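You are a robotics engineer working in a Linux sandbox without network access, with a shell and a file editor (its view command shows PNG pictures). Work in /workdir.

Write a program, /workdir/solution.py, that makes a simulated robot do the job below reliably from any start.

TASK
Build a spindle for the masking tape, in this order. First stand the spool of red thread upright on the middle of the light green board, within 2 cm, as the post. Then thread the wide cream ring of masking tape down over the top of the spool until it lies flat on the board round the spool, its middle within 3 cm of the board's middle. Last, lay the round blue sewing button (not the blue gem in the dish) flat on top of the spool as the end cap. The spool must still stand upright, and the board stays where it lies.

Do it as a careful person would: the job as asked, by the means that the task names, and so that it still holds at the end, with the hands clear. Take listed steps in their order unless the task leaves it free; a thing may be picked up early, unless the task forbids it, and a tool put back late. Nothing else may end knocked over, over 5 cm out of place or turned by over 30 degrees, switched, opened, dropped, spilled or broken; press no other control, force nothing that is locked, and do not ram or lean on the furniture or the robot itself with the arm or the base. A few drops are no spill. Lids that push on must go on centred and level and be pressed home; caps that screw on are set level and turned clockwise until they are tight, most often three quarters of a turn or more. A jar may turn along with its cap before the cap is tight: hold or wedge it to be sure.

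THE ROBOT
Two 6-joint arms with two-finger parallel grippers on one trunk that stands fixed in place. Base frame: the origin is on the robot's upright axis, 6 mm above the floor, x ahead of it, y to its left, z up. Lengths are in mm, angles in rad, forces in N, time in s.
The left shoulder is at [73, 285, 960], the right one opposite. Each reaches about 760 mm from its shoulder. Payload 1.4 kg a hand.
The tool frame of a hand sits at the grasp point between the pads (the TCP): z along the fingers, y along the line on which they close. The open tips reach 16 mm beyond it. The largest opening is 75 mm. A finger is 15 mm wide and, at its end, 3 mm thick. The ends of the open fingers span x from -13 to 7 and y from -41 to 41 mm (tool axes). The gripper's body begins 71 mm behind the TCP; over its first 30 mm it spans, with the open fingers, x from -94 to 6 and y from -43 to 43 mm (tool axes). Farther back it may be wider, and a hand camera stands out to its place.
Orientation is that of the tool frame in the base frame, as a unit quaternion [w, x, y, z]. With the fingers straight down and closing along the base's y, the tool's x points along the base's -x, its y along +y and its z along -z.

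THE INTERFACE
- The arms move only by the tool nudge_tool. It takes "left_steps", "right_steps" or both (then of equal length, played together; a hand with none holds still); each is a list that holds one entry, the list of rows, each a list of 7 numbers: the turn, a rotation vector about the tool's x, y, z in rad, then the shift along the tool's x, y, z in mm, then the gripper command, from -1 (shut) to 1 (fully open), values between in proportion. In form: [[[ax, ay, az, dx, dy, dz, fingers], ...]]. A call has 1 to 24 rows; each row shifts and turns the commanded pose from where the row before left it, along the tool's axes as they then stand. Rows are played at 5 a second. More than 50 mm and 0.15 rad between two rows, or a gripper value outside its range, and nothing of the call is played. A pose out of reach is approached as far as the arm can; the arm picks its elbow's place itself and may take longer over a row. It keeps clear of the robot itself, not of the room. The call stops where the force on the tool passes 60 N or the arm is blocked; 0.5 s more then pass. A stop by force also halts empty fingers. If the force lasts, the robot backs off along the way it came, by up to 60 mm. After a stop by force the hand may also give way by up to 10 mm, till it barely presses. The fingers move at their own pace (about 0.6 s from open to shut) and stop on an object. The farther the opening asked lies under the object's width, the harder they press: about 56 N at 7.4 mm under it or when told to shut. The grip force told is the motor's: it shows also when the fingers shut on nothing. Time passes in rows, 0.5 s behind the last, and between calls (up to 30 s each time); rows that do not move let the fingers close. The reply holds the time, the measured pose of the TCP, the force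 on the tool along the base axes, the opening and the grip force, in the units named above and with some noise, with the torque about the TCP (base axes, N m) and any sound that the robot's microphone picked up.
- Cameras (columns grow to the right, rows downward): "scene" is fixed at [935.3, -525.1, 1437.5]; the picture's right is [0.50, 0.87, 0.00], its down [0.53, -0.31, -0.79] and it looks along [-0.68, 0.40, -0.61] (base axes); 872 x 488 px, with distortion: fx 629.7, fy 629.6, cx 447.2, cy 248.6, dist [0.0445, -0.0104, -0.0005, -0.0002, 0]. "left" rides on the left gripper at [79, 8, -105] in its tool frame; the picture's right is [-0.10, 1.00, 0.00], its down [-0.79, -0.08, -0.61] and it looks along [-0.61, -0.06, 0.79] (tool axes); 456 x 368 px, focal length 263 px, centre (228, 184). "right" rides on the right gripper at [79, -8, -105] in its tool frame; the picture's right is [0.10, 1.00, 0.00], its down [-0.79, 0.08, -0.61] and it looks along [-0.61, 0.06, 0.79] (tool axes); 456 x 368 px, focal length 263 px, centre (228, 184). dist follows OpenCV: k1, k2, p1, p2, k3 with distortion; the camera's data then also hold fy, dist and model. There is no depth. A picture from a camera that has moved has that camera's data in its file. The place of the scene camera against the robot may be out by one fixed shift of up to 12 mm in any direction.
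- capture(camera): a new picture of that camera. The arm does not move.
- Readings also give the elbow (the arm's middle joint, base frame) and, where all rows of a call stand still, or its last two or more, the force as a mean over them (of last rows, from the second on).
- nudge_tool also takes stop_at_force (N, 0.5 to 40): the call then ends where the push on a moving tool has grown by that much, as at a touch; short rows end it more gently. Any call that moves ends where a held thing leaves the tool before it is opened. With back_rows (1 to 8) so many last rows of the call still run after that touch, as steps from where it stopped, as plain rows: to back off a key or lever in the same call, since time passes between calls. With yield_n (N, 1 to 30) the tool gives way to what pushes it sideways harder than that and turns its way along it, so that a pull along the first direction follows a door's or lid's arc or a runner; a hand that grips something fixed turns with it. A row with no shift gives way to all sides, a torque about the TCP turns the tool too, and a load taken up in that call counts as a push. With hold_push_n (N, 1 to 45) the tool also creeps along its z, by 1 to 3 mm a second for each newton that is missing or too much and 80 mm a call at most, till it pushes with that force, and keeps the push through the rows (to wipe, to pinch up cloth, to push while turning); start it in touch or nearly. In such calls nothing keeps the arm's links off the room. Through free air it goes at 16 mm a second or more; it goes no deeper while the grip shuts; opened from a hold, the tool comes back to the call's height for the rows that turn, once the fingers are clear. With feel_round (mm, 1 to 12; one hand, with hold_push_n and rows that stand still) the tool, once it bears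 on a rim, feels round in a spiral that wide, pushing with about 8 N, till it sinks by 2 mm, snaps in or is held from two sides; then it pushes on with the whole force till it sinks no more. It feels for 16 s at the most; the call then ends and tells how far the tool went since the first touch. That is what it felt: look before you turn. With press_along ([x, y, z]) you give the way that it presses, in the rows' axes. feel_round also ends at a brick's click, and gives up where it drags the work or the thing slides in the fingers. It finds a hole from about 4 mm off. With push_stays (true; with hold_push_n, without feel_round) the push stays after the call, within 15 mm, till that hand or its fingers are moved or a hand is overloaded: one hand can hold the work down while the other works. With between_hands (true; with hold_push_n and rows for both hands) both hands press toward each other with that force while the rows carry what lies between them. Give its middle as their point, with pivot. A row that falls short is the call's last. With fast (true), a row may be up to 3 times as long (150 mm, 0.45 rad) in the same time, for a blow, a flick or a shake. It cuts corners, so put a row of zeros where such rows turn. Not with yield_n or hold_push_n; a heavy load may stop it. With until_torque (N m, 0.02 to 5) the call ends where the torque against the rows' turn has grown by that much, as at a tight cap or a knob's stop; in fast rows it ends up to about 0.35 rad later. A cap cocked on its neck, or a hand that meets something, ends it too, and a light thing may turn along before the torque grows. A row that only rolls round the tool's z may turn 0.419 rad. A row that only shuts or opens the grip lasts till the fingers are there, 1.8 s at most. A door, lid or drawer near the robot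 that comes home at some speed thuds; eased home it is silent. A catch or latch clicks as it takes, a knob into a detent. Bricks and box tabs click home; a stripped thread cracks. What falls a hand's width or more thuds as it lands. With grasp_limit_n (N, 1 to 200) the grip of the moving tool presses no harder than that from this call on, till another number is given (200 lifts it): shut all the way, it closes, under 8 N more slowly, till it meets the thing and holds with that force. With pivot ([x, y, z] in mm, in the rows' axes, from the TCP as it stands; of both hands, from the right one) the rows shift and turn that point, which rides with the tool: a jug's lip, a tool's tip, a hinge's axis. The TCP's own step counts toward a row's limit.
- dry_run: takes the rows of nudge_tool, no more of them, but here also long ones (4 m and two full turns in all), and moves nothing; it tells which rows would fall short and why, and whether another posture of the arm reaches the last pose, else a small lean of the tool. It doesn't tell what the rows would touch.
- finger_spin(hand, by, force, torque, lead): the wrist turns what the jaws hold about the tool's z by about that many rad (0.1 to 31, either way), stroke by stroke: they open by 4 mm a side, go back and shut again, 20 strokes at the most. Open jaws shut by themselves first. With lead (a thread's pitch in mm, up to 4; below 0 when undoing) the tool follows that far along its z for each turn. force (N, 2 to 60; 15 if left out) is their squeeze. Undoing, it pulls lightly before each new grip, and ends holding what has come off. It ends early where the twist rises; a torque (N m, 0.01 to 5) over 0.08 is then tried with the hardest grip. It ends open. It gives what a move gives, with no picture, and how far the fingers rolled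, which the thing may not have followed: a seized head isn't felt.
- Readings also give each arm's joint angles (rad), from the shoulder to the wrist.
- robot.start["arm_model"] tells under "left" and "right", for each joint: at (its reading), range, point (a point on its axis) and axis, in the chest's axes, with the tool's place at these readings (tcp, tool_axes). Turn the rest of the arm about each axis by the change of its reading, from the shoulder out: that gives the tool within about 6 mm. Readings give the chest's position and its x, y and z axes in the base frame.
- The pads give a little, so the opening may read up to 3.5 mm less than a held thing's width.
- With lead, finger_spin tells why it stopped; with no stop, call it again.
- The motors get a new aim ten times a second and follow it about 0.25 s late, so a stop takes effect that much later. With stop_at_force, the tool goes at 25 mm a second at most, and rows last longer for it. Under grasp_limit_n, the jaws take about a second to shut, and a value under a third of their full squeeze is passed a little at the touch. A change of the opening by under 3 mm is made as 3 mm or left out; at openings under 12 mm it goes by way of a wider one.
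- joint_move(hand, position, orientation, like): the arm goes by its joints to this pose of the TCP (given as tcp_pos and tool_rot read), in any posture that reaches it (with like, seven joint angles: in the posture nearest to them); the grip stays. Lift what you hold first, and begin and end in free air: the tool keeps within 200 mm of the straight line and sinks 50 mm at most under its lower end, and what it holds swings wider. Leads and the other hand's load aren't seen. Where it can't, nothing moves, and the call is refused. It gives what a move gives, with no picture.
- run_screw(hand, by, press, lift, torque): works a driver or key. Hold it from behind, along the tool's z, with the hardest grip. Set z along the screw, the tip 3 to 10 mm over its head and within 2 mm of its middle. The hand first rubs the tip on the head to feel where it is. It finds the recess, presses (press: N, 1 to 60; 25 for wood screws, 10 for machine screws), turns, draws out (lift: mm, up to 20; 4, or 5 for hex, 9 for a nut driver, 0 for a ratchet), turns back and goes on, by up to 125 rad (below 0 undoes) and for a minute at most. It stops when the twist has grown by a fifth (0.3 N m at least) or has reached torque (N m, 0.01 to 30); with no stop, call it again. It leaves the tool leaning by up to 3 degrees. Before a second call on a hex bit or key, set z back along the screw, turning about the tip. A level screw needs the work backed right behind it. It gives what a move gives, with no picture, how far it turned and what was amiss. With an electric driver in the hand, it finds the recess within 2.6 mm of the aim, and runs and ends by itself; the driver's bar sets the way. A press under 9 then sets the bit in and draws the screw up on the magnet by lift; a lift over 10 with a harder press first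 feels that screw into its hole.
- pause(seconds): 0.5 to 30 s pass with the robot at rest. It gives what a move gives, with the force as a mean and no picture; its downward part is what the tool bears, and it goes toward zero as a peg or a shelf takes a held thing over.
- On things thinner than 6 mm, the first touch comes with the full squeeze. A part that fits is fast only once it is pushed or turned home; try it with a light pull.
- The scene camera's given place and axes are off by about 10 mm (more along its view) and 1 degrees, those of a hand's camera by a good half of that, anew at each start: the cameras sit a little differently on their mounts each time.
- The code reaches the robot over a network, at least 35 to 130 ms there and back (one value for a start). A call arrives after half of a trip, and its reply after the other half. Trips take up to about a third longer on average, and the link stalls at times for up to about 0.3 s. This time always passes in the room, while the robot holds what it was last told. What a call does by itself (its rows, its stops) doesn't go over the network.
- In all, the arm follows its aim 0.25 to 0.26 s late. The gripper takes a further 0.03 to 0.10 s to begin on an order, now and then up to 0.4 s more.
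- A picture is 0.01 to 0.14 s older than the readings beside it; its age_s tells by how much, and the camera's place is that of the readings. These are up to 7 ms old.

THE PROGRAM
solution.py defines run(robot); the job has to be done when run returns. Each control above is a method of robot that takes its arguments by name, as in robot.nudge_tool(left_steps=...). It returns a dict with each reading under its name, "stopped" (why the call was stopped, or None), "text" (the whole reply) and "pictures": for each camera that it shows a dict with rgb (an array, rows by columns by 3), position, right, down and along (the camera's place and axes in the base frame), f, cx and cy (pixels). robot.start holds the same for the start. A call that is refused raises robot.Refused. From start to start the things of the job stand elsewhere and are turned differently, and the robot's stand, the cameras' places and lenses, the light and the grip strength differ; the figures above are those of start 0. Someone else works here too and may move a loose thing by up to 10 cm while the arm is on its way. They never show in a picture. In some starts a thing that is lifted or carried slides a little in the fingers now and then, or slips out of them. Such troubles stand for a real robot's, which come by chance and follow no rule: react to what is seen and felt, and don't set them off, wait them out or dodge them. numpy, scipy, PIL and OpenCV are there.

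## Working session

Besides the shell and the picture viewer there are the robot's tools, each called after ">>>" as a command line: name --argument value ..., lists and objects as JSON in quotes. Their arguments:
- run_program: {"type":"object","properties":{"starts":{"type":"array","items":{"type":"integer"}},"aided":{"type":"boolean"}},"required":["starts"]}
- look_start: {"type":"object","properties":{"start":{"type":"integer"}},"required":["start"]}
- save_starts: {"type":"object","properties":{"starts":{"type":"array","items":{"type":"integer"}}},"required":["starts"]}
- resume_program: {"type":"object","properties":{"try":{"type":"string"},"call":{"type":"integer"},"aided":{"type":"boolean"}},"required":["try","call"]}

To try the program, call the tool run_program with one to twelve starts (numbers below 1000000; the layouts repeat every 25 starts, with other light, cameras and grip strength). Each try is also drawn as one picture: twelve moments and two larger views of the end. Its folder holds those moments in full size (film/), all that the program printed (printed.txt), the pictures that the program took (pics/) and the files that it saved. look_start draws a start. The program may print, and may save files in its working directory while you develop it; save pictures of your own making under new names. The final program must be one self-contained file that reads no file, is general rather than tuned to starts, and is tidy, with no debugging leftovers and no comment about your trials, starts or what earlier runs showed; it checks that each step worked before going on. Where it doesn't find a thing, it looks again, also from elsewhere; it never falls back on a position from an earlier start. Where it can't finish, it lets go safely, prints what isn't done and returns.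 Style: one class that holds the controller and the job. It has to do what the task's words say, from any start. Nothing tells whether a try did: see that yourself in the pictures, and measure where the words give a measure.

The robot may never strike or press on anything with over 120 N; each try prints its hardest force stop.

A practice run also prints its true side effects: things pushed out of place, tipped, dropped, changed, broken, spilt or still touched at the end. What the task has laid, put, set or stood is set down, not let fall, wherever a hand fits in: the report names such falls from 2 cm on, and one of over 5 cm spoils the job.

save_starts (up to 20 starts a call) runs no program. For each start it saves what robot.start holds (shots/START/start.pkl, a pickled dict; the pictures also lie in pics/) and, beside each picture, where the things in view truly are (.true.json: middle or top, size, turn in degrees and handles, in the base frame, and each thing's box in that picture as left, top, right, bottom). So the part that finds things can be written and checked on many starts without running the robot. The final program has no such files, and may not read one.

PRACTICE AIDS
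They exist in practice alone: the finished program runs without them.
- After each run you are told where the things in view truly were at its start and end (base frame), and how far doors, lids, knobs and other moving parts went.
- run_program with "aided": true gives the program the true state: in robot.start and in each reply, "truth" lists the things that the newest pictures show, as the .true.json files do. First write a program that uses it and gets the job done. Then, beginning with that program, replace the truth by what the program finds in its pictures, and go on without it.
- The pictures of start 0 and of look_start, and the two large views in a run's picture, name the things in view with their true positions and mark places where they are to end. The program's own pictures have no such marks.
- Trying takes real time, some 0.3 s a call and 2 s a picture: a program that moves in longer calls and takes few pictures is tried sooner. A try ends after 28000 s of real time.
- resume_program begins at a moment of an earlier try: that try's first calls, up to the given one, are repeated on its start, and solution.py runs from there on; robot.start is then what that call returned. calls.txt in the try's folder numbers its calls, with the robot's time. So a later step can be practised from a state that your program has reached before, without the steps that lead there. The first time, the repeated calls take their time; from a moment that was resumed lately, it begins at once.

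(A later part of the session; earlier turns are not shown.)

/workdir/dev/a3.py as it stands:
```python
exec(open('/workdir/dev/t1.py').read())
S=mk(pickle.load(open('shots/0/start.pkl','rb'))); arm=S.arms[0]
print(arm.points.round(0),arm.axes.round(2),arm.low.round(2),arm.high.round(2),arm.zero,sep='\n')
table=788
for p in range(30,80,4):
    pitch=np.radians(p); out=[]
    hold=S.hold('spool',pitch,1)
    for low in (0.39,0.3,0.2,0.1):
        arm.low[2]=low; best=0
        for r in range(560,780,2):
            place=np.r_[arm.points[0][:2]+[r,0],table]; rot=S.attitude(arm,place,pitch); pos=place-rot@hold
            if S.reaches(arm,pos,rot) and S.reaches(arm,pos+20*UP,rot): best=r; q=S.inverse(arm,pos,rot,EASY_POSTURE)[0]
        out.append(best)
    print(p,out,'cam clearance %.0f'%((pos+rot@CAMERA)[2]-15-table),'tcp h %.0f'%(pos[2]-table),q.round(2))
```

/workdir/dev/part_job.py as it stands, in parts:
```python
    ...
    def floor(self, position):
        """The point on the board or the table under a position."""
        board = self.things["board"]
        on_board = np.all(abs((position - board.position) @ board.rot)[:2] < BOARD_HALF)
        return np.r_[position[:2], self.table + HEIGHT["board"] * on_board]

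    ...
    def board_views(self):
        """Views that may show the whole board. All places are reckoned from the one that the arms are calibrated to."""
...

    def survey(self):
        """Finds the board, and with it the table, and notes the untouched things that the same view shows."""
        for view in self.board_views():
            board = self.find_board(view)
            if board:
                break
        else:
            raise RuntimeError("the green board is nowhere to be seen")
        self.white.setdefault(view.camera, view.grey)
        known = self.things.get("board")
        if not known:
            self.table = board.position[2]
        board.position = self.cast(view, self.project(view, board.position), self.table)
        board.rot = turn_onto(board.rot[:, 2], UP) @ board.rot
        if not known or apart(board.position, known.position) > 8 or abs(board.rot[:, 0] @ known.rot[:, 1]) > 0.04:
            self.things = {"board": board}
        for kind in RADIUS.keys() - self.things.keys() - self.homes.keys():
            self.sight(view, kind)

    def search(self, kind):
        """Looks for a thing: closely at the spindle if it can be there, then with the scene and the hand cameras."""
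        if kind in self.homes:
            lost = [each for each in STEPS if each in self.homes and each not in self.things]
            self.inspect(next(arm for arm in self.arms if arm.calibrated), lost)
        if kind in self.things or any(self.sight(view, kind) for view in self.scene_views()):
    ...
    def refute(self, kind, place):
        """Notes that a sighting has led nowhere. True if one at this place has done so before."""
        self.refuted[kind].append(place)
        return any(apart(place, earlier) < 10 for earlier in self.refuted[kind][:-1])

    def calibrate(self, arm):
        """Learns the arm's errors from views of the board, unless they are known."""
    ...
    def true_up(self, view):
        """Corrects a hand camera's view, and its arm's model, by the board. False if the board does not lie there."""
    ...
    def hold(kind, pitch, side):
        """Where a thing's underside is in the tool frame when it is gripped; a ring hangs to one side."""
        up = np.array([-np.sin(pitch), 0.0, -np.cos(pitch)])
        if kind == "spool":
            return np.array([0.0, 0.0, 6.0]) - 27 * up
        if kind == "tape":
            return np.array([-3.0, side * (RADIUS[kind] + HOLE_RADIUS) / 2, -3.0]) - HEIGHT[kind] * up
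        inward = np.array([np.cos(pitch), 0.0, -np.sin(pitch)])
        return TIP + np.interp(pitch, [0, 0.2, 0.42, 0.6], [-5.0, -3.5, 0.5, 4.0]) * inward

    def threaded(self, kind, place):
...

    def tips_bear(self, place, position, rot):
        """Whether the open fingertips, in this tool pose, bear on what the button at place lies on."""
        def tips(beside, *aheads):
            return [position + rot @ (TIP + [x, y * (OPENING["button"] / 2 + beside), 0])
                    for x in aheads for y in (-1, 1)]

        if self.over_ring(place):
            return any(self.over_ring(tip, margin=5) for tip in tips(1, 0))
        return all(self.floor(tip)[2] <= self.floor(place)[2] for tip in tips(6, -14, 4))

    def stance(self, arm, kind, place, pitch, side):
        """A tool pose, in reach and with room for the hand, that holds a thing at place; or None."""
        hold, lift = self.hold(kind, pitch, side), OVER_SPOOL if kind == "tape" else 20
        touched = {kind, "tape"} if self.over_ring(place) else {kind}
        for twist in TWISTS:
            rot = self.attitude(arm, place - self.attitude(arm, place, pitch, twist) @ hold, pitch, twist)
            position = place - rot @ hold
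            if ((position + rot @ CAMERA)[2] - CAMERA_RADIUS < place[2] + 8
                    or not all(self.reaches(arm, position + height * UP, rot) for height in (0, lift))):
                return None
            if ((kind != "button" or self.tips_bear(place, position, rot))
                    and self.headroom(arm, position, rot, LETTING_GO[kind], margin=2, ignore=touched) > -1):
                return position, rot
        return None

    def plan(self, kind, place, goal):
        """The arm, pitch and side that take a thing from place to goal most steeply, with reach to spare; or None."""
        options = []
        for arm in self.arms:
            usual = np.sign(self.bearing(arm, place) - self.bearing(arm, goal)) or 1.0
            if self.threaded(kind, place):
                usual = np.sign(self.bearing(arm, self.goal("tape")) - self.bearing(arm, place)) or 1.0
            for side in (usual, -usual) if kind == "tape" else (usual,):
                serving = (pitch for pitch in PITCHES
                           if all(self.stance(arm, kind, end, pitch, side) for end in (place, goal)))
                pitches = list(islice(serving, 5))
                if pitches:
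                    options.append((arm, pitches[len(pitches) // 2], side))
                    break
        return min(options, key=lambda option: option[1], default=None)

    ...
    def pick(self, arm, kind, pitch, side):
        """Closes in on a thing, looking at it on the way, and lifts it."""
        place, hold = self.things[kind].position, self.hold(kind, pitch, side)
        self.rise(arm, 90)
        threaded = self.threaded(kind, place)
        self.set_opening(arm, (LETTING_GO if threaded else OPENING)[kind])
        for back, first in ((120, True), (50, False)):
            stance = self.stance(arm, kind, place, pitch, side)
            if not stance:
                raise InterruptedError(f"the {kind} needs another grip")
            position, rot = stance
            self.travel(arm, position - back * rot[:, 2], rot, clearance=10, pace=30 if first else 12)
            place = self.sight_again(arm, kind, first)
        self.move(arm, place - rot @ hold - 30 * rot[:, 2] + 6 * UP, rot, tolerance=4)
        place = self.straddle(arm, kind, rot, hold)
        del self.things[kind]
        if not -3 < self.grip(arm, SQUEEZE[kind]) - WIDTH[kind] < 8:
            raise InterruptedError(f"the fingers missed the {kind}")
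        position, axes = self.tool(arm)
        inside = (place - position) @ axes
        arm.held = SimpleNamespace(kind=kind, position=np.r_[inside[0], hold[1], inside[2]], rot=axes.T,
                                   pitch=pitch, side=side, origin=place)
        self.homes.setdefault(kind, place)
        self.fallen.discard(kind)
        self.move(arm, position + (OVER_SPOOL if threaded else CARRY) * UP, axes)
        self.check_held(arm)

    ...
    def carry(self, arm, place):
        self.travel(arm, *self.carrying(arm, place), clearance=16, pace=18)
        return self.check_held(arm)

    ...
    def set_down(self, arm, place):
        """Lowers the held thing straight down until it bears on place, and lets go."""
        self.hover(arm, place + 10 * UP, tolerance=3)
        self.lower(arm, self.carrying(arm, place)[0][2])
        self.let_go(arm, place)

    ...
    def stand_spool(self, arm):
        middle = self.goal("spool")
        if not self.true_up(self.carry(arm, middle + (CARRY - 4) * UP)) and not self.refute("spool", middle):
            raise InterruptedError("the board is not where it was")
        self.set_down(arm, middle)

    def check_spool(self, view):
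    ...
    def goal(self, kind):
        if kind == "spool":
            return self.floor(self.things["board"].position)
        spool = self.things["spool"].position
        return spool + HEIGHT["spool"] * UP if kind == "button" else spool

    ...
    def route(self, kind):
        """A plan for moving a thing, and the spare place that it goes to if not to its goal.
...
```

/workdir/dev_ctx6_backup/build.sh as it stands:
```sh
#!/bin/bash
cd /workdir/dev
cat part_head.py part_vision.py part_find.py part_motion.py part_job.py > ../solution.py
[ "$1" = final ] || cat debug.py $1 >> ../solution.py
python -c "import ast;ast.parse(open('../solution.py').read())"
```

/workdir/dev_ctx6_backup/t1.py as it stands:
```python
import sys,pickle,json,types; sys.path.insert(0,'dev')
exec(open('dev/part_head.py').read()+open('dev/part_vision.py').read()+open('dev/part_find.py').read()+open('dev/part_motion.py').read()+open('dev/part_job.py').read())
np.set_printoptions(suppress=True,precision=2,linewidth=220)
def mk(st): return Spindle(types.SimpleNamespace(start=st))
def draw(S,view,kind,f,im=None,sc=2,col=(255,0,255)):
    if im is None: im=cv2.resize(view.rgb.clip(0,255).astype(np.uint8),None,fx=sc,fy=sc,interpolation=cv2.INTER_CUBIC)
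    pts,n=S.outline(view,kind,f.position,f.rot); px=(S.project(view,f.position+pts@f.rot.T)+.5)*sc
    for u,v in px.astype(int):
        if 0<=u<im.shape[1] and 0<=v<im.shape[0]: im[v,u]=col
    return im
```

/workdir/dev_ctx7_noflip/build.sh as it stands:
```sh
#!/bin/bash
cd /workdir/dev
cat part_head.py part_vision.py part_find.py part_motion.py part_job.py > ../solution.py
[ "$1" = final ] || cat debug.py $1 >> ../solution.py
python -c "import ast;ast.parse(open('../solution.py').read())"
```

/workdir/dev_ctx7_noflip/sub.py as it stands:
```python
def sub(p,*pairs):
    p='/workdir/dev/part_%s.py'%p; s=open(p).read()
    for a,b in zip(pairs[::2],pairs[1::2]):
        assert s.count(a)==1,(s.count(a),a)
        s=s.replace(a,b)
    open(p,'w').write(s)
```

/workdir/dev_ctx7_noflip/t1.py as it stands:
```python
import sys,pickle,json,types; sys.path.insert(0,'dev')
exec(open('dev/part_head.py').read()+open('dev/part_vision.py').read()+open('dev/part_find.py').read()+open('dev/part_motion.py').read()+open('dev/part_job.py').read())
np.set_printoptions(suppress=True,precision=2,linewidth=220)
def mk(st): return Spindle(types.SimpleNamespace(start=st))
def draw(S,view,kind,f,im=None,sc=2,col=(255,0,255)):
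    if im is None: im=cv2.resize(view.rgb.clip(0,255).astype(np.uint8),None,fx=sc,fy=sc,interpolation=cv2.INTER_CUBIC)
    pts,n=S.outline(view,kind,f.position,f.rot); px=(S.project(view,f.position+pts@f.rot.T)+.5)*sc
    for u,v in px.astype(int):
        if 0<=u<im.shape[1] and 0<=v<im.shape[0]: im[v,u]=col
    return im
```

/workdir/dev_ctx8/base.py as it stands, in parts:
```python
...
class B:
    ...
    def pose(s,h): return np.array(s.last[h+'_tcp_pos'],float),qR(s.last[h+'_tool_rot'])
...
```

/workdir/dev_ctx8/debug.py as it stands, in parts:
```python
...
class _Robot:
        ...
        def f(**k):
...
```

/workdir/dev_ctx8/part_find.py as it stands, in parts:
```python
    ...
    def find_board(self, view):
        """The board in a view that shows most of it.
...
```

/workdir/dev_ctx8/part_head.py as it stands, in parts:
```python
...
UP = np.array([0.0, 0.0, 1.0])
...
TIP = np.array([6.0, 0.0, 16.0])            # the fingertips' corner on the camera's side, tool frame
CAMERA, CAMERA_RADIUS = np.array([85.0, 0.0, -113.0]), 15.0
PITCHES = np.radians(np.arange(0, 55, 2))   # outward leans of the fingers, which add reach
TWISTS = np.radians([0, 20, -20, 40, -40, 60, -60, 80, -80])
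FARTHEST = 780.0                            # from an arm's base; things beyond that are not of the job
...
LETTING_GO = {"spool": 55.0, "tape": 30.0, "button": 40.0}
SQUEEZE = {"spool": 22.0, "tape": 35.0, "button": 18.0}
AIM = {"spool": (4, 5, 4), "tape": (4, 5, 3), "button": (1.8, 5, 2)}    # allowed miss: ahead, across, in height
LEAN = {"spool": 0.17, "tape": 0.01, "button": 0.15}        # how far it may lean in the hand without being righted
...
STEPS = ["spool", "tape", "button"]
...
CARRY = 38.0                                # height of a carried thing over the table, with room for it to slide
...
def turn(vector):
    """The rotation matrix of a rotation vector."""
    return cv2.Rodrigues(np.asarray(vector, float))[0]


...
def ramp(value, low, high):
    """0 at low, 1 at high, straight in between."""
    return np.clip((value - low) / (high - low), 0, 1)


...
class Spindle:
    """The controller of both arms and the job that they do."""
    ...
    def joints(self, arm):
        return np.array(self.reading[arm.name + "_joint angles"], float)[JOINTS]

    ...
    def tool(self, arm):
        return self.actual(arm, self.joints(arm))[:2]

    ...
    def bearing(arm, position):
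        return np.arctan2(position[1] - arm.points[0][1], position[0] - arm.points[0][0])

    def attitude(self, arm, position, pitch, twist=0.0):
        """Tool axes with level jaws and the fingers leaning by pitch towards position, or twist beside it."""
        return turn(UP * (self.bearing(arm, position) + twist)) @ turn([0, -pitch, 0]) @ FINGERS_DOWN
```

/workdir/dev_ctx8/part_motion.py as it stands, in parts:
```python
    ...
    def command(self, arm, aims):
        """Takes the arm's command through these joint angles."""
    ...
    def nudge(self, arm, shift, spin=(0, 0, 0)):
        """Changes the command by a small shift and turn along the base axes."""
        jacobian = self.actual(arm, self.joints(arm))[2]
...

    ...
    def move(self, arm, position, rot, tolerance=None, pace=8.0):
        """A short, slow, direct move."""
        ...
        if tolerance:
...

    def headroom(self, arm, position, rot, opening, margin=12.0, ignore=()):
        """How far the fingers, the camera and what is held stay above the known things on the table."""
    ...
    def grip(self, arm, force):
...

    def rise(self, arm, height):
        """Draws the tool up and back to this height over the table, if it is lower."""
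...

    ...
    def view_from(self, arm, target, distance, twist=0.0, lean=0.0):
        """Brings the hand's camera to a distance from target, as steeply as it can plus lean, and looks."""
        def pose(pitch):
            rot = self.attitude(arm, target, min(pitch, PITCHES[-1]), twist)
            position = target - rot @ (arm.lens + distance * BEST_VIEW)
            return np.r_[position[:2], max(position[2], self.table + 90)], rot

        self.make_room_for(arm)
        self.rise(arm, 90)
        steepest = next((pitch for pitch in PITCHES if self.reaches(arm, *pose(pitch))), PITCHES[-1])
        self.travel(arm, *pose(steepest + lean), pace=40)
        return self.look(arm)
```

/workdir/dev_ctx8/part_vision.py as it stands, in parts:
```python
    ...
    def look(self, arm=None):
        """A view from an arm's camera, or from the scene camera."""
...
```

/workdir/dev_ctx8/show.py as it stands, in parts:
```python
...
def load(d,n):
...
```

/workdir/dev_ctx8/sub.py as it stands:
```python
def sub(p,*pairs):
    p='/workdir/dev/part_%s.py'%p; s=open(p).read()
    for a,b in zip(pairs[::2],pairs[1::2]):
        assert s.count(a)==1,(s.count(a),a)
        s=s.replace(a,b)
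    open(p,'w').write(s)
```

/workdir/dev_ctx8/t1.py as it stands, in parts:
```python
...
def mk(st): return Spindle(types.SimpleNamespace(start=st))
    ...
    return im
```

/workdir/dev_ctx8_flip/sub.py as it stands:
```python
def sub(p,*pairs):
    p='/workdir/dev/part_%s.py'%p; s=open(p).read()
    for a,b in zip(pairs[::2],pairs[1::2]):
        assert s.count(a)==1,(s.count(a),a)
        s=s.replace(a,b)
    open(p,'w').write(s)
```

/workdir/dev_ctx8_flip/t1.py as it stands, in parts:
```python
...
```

```bash
cd /workdir && cat > dev/a4.py <<'EOF'
exec(open('/workdir/dev/t1.py').read())
L={15:((733,-43),(546,107,-92),(592,-224),(534,332),788),19:((782,-225),(592,-40,-88),(571,-366),(639,195),785),22:((752,-120),(612,109,-179),(660,-372),(714,218),786),
6:((722,-231),(597,115,-105),(601,-281),(618,353),783),9:((653,-268),(567,23,-107),(517,-294),(674,244),782),8:((618,-230),(514,-8,94),(542,-402),(403,117),774),4:((705,-81),(450,51,125),(529,-316),(384,384),771)}
def setup(n):
    sp,b,t,bu,z=L[n]; S=mk(pickle.load(open('shots/0/start.pkl','rb'))); S.table=z
    T=lambda p,r=0:SimpleNamespace(position=np.array([p[0],p[1],z],float),rot=turn(UP*np.radians(r)))
    S.things={'board':T(b,b[2]),'spool':T(sp),'tape':T(t),'button':T(bu)}; return S
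if __name__=='__main__':
  for n in L:
    S=setup(n)
    for k in STEPS:
        for _ in range(2):
            plan,spare=S.route(k); place=S.things[k].position
            if plan:
                rot=S.stance(plan[0],k,place,*plan[1:])[1]; tw=np.degrees(np.arctan2(-rot[0,1],rot[1,1])-S.bearing(plan[0],place))
            print(n,k,plan and (plan[0].name,round(np.degrees(plan[1])),plan[2],'twist %.0f'%tw),spare)
            S.things[k].position=S.goal(k).copy() if spare is None else spare
            if spare is None: break
EOF
python dev/a4.py
cat > dev/hack10.py <<'EOF'

def HACK(robot):
    S=Spindle(robot); S.survey(); arm=S.arms[1]; S.calibrate(arm)
    b=S.goal('spool'); S.true_up(S.view_from(arm,b,260))
    for p in (20,58,66,74):
        pitch=np.radians(p); rot=S.attitude(arm,b,pitch)
        low=TIP if p<45 else CAMERA; drop=0 if p<45 else 15
        pos=b-rot@low+drop*UP-(p>45)*30*rot[:,2]*[1,1,0]
        S.rise(arm,90); S.move(arm,pos+40*UP,rot,pace=20); S.move(arm,pos+14*UP,rot,tolerance=2)
        out=[]
        for k in range(11):
            S.nudge(arm,-3*UP); t,r=S.tool(arm)
            out.append('%.1f(%.0f,%.0f)'%((t+r@low)[2]-drop-b[2],np.degrees(np.arccos(-r[2,2])),S.reading['left_force'][2]))
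        S.look(arm); S.look()
        print(p,*out)
        S.command(arm,[S.joints(arm)+arm.lags.mean(0)])
    S.rise(arm,120)
EOF
dev/build.sh hack10.py
```

```text
15 spool None None
15 tape ('right', 44, np.float64(-1.0), 'twist 5') None
15 button ('left', 18, np.float64(1.0), 'twist 0') None
19 spool None None
19 tape ('right', 34, np.float64(-1.0), 'twist 5') None
19 button ('left', 44, np.float64(1.0), 'twist 0') None
22 spool None None
22 tape ('right', 40, np.float64(-1.0), 'twist 4') [519.01 107.38 790.  ]
22 tape ('left', 32, np.float64(-1.0), 'twist 5') None
22 button None None
6 spool ('right', 52, np.float64(-1.0), 'twist -20') None
6 tape ('right', 52, np.float64(-1.0), 'twist 5') None
6 button ('left', 28, np.float64(1.0), 'twist 0') None
9 spool ('right', 34, np.float64(-1.0), 'twist 0') None
9 tape ('right', 36, np.float64(-1.0), 'twist 6') None
9 button ('left', 38, np.float64(1.0), 'twist 0') None
8 spool ('right', 26, np.float64(-1.0), 'twist 0') None
8 tape ('right', 22, np.float64(-1.0), 'twist 5') None
8 button ('right', 22, np.float64(1.0), 'twist -40') None
4 spool ('right', 52, np.float64(-1.0), 'twist 0') None
4 tape ('right', 18, np.float64(-1.0), 'twist 6') None
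4 button ('left', 4, np.float64(1.0), 'twist -0') None
```

>>> run_program --starts '[13,20]' --aided true

```text
start 13: the program ran to its end; ended at 107 s after 99 calls; force stops 0; side effects: none; picture: runs/041_start13/film.png
truly, at the start (base frame, mm): thread spool middle [571.0, -194.0, 800.0], turned -131.0 degrees; small green backdrop board middle [431.0, 89.0, 780.0], turned 105.0 degrees; masking tape middle [425.0, -274.0, 791.0], turned -123.0 degrees; button middle [353.0, 316.0, 780.0], turned 46.0 degrees; spoon middle [616.0, 52.0, 787.0], turned -80.0 degrees
truly, at the end (base frame, mm): thread spool middle [571.0, -194.0, 800.0], turned -131.0 degrees; small green backdrop board middle [446.0, 80.0, 780.0], turned 105.0 degrees; masking tape middle [425.0, -274.0, 791.0], turned -123.0 degrees; button middle [353.0, 316.0, 780.0], turned 46.0 degrees; spoon middle [616.0, 52.0, 787.0], turned -80.0 degrees; soaking bowl middle [675.0, 224.0, 808.0], turned -88.0 degrees; bead bowl middle [751.0, 57.0, 807.0], turned -88.0 degrees; water bead pouch middle [719.0, -226.0, 784.0]; dry beads jar middle [920.0, 93.0, 805.0], turned -88.0 degrees
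truly, parts that move: kitchen scale tare button slides from 0 (shut) to 2 (open) mm: -0 at the start, -0 to -0 on the way, -0 at the end
20 11.4(20,1) 8.2(20,1) 6.6(20,3) 3.2(20,1) 0.0(20,2) 0.0(20,3) 0.1(20,5) 0.1(20,6) -1.1(20,8) -0.9(21,9) -1.7(21,10)
58 13.4(57,-0) 13.7(58,0) 14.1(59,1) 11.4(59,2) 8.8(59,2) 4.9(59,2) 2.6(59,2) -0.6(59,1) -3.8(59,-0) -5.8(59,3) -6.2(59,5)
66 12.6(66,2) 8.5(66,2) 5.3(66,2) 2.6(66,2) -0.6(66,0) -2.6(66,2) -3.8(66,4) -4.4(66,5) -4.2(66,8) -4.2(67,9) -4.8(67,12)
74 12.9(74,1) 12.9(74,2) 9.6(74,1) 6.7(74,2) 4.4(74,2) 1.4(74,2) -1.7(74,2) -1.4(74,5) -2.4(75,6) -1.7(76,8) -1.8(77,9)
calls 99 real 109

start 20: the program ran to its end; ended at 100 s after 91 calls; force stops 0; side effects: none; picture: runs/041_start20/film.png
truly, at the start (base frame, mm): thread spool middle [654.0, -255.0, 800.0], turned 82.0 degrees; small green backdrop board middle [467.0, 131.0, 781.0], turned -68.0 degrees; masking tape middle [519.0, -267.0, 791.0], turned 32.0 degrees; button middle [366.0, 312.0, 781.0], turned 139.0 degrees; spoon middle [690.0, 60.0, 788.0], turned -79.0 degrees
truly, at the end (base frame, mm): thread spool middle [654.0, -255.0, 800.0], turned 82.0 degrees; small green backdrop board middle [501.0, 116.0, 781.0], turned -68.0 degrees; masking tape middle [519.0, -267.0, 791.0], turned 32.0 degrees; button middle [366.0, 312.0, 781.0], turned 139.0 degrees; spoon middle [690.0, 60.0, 788.0], turned -79.0 degrees; soaking bowl middle [746.0, 233.0, 808.0], turned -87.0 degrees; bead bowl middle [825.0, 67.0, 807.0], turned -87.0 degrees; water bead pouch middle [764.0, -183.0, 785.0]; dry beads jar lid middle [993.0, 106.0, 829.0], turned -87.0 degrees; kitchen scale middle [867.0, 399.0, 788.0], turned -87.0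 degrees
truly, parts that move: kitchen scale tare button slides from 0 (shut) to 2 (open) mm: -0 at the start, -0 to -0 on the way, -0 at the end
20 11.3(19,-0) 11.0(19,-0) 11.5(20,2) 9.7(20,1) 5.6(20,2) 3.6(20,2) 1.2(21,2) 0.0(21,4) -0.2(21,4) -0.1(22,5) -0.4(22,7)
58 12.2(58,2) 10.0(58,2) 7.5(58,2) 3.6(58,1) 0.7(58,1) -2.2(58,2) -4.6(58,3) -5.4(58,5) -5.2(58,7) -5.6(58,6) -5.4(59,9)
66 11.6(66,1) 8.0(66,2) 5.0(66,2) 2.0(66,2) -1.3(66,2) -2.7(66,3) -3.0(67,4) -3.2(67,6) -2.7(68,9) -2.8(69,9) -3.0(69,10)
74 11.3(74,2) 7.9(74,2) 6.0(74,3) 2.3(74,2) -0.6(74,2) -0.7(75,4) -0.3(75,5) -0.8(76,7) -0.6(77,6) -0.3(78,9) -0.5(79,8)
calls 91 real 100
```

```bash
cd /workdir && cat > dev/a5.py <<'EOF'
import glob,re,sys,numpy as np
seen=set(); out=[]
for d in sorted(glob.glob('runs/0[1-3]*_start*')):
    try: T=open(d+'/trace.txt',errors='ignore').read().split('\n')
    except: continue
    first={}; gripped=set(); cur=None
    for l in T:
        m=re.search(r'pick\(\w+, (\w+)',l)
        if m: cur=m[1]
        if ' grip(' in l: gripped.add(cur)
        if ' look ->' in l:
            for k,p in re.findall(r'(spool|tape|button)\[(.*?)\]',l):
                p=np.array(p.split(),float)
                if k in gripped or p[2]<700: continue
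                first.setdefault(k,p)
                if np.hypot(*(p-first[k])[:2])>15 and (d.split('start')[1],k) not in seen:
                    seen.add((d.split('start')[1],k)); r=lambda p:min(np.hypot(p[0]-60,p[1]-s) for s in(300,-300))
                    out.append((k,round(r(first[k])),round(r(p)),round(np.hypot(*(p-first[k])[:2])),int(d.split('start')[1])))
for k in('spool','tape','button'): print(k,' '.join('%d>%d(%d)#%d'%o[1:] for o in sorted(out) if o[0]==k))
EOF
python dev/a5.py
```

```text
spool 
tape 350>428(82)#63 359>341(56)#5038 364>406(70)#4013 382>353(83)#2 386>367(51)#52 386>367(63)#5002 396>444(72)#55 400>466(66)#3010 402>385(61)#2010 404>475(73)#5005 409>425(73)#5027 414>413(70)#4005 423>437(92)#1007 449>444(99)#500034 464>530(92)#2029 469>516(80)#62 481>564(83)#61 483>496(58)#14 485>546(65)#2004 486>446(53)#4008 488>530(53)#4003 489>481(73)#5033 489>535(80)#1062 491>433(62)#33 491>506(70)#103 492>398(93)#37 497>448(53)#4033 506>549(60)#4014 512>519(58)#2033 517>533(16)#39 547>598(61)#3006 548>496(88)#2056 549>616(74)#6 562>629(67)#5006
button 323>354(81)#13 350>372(84)#5000 352>395(65)#61 356>408(57)#4004 371>429(58)#5036 379>420(89)#5033 393>411(59)#8 396>433(79)#4002 400>416(53)#1033 426>457(56)#2039 443>386(58)#5037 447>485(94)#3003 457>517(60)#2014 481>497(58)#28 484>424(67)#4001 490>513(59)#1 509>522(64)#3007 542>556(52)#31 578>673(98)#2031 586>611(76)#3009 623>645(61)#5009 649>650(58)#34
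```

```bash
cd /workdir && cat > /tmp/e.py <<'EOF'
exec(open('dev/sub.py').read())
sub('head','''np.array([85.0, 0.0, -113.0]), 15.0''','''np.array([83.0, 0.0, -113.0]), 12.0''',
'''np.arange(0, 55, 2))   # outward leans of the fingers, which add reach
''','''np.arange(0, 67, 2))   # outward leans of the fingers, which add reach
FLATTEST_VIEW = 0.95
''',
'''"button": (1.8, 5, 2)}    #''','''"button": (1.8, 2.5, 2)}  #''')
sub('motion','min(pitch, PITCHES[-1])','min(pitch, FLATTEST_VIEW)','*pose(pitch))), PITCHES[-1])','*pose(pitch))), FLATTEST_VIEW)')
sub('job',
'''    def survey(self):
        """Finds the board, and with it the table, and notes the untouched things that the same view shows."""
        for view in self.board_views():
            board = self.find_board(view)
            if board:
                break
        else:
            raise RuntimeError("the green board is nowhere to be seen")
''','''    def note_board(self, view):
        """Notes the board, and with it the table, if a view shows it. If it has moved, other places are forgotten."""
        board = self.find_board(view)
        if not board:
            return False
''',
'''            self.things = {"board": board}
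''','''            self.things = {"board": board}
        return True

    def survey(self):
        """Finds the board, and notes the untouched things that the same view shows."""
        view = next(filter(self.note_board, self.board_views()), None)
        if not view:
            raise RuntimeError("the green board is nowhere to be seen")
''',
'''when it is gripped; a ring hangs to one side."""
''','''as it is gripped.

        The spool is taken higher up at a flat pitch, which keeps the camera off the table. The ring hangs to one side.
        The button can be taken off centre, so that one finger fits between it and the board's edge.
        """
''',
'''            return np.array([0.0, 0.0, 6.0]) - 27 * up
''','''            return np.array([0.0, 0.0, 6 + 4 * ramp(pitch, 0.95, 1.15)]) - (27 + 16 * ramp(pitch, 0.98, 1.15)) * up
''',
'''[-5.0, -3.5, 0.5, 4.0]) * inward
''','''[-5.0, -3.5, 0.5, 4.0]) * inward + [0, 6 * side, 0]
''',
'''    def tips_bear(self, place, position, rot):''','''    def tips_bear(self, place, position, rot, side):''',
'''for y in (-1, 1)]

        if self.over_ring''','''for y in (-1, 1) if y != side]

        if self.over_ring''',
'''            if ((position + rot @ CAMERA)[2] - CAMERA_RADIUS < place[2] + 8
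''','''            camera = position + rot @ CAMERA - CAMERA_RADIUS * UP
            if (camera[2] < place[2] + 5 + max(0, self.floor(camera)[2] - self.floor(place)[2])
''',
'''self.tips_bear(place, position, rot))
                    and self.headroom(arm, position, rot, LETTING_GO[kind], margin=2, ignore=touched) > -1):
''','''self.tips_bear(place, position, rot, side))
                    and all(self.headroom(arm, position + shift, rot, LETTING_GO[kind], margin=2, ignore=touched) > -1
                            for shift in (0, 6 * UP - 30 * rot[:, 2]))):
''',
'''            for side in (usual, -usual) if kind == "tape" else (usual,):''',
'''            for side in {"spool": [0], "tape": [usual, -usual], "button": [0, 1, -1]}[kind]:''',
'islice(serving, 5)','islice(serving, 6)','len(pitches) // 2','len(pitches) // 3',
'key=lambda option: option[1],','key=lambda option: (abs(option[2]), option[1]),',
'''        inside = (place - position) @ axes
        arm.held = SimpleNamespace(kind=kind, position=np.r_[inside[0], hold[1], inside[2]], rot=axes.T,
                                   pitch=pitch, side=side, origin=place)
''','''        inside = (place - position) @ axes
        inside[1] = hold[1] if kind == "tape" else 0.0
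        arm.held = SimpleNamespace(kind=kind, position=inside, rot=axes.T, pitch=pitch, side=side, origin=place)
''',
'''        middle = self.goal("spool")
        if not self.true_up(self.carry(arm, middle + (CARRY - 4) * UP)) and not self.refute("spool", middle):
            raise InterruptedError("the board is not where it was")
        self.set_down(arm, middle)
''','''        if not self.true_up(self.carry(arm, self.goal("spool") + (CARRY - 4) * UP)) and self.scene_serves:
            self.note_board(self.look())
        self.set_down(arm, self.goal("spool"))
''')
EOF
python /tmp/e.py && dev/build.sh && python dev/a4.py && sed -i 's/range(30,80,4)/range(52,68,2)/; s/-15-table/-12-table/' dev/a3.py && python dev/a3.py | tail -8
```

```text
15 spool ('right', 62, 0, 'twist 0') None
15 tape ('right', 44, np.float64(-1.0), 'twist 5') None
15 button ('left', 18, 0, 'twist 0') None
19 spool ('right', 64, 0, 'twist 0') None
19 tape ('right', 34, np.float64(-1.0), 'twist 5') None
19 button ('left', 44, 0, 'twist 0') None
22 spool ('right', 62, 0, 'twist 0') None
22 tape ('right', 54, np.float64(-1.0), 'twist 4') None
22 button ('left', 46, -1, 'twist 1') None
6 spool ('right', 52, 0, 'twist -20') None
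6 tape ('right', 52, np.float64(-1.0), 'twist 5') None
6 button ('left', 28, 0, 'twist 0') None
9 spool ('right', 34, 0, 'twist 0') None
9 tape ('right', 36, np.float64(-1.0), 'twist 6') None
9 button ('left', 38, 0, 'twist 0') None
8 spool ('right', 26, 0, 'twist 0') None
8 tape ('right', 22, np.float64(-1.0), 'twist 5') None
8 button ('right', 22, 0, 'twist -40') None
4 spool ('right', 54, 0, 'twist 0') None
4 tape ('right', 18, np.float64(-1.0), 'twist 6') None
4 button ('left', 4, 0, 'twist -0') None
52 [694, 696, 698, 698] cam clearance 23 tcp h 31 [0.   1.37 0.48 0.38 1.57 0.  ]
54 [700, 702, 706, 706] cam clearance 18 tcp h 31 [0.   1.41 0.44 0.36 1.57 0.  ]
56 [706, 710, 712, 712] cam clearance 13 tcp h 31 [0.   1.4  0.47 0.29 1.57 0.  ]
58 [714, 716, 720, 720] cam clearance 11 tcp h 34 [0.   1.43 0.43 0.28 1.57 0.  ]
60 [722, 724, 726, 728] cam clearance 10 tcp h 37 [0.   1.47 0.35 0.27 1.57 0.  ]
62 [726, 730, 732, 734] cam clearance 8 tcp h 41 [0.   1.47 0.37 0.22 1.57 0.  ]
64 [734, 738, 738, 740] cam clearance 7 tcp h 44 [0.   1.47 0.37 0.18 1.57 0.  ]
66 [738, 742, 744, 746] cam clearance 5 tcp h 47 [0.   1.49 0.36 0.14 1.57 0.  ]
```

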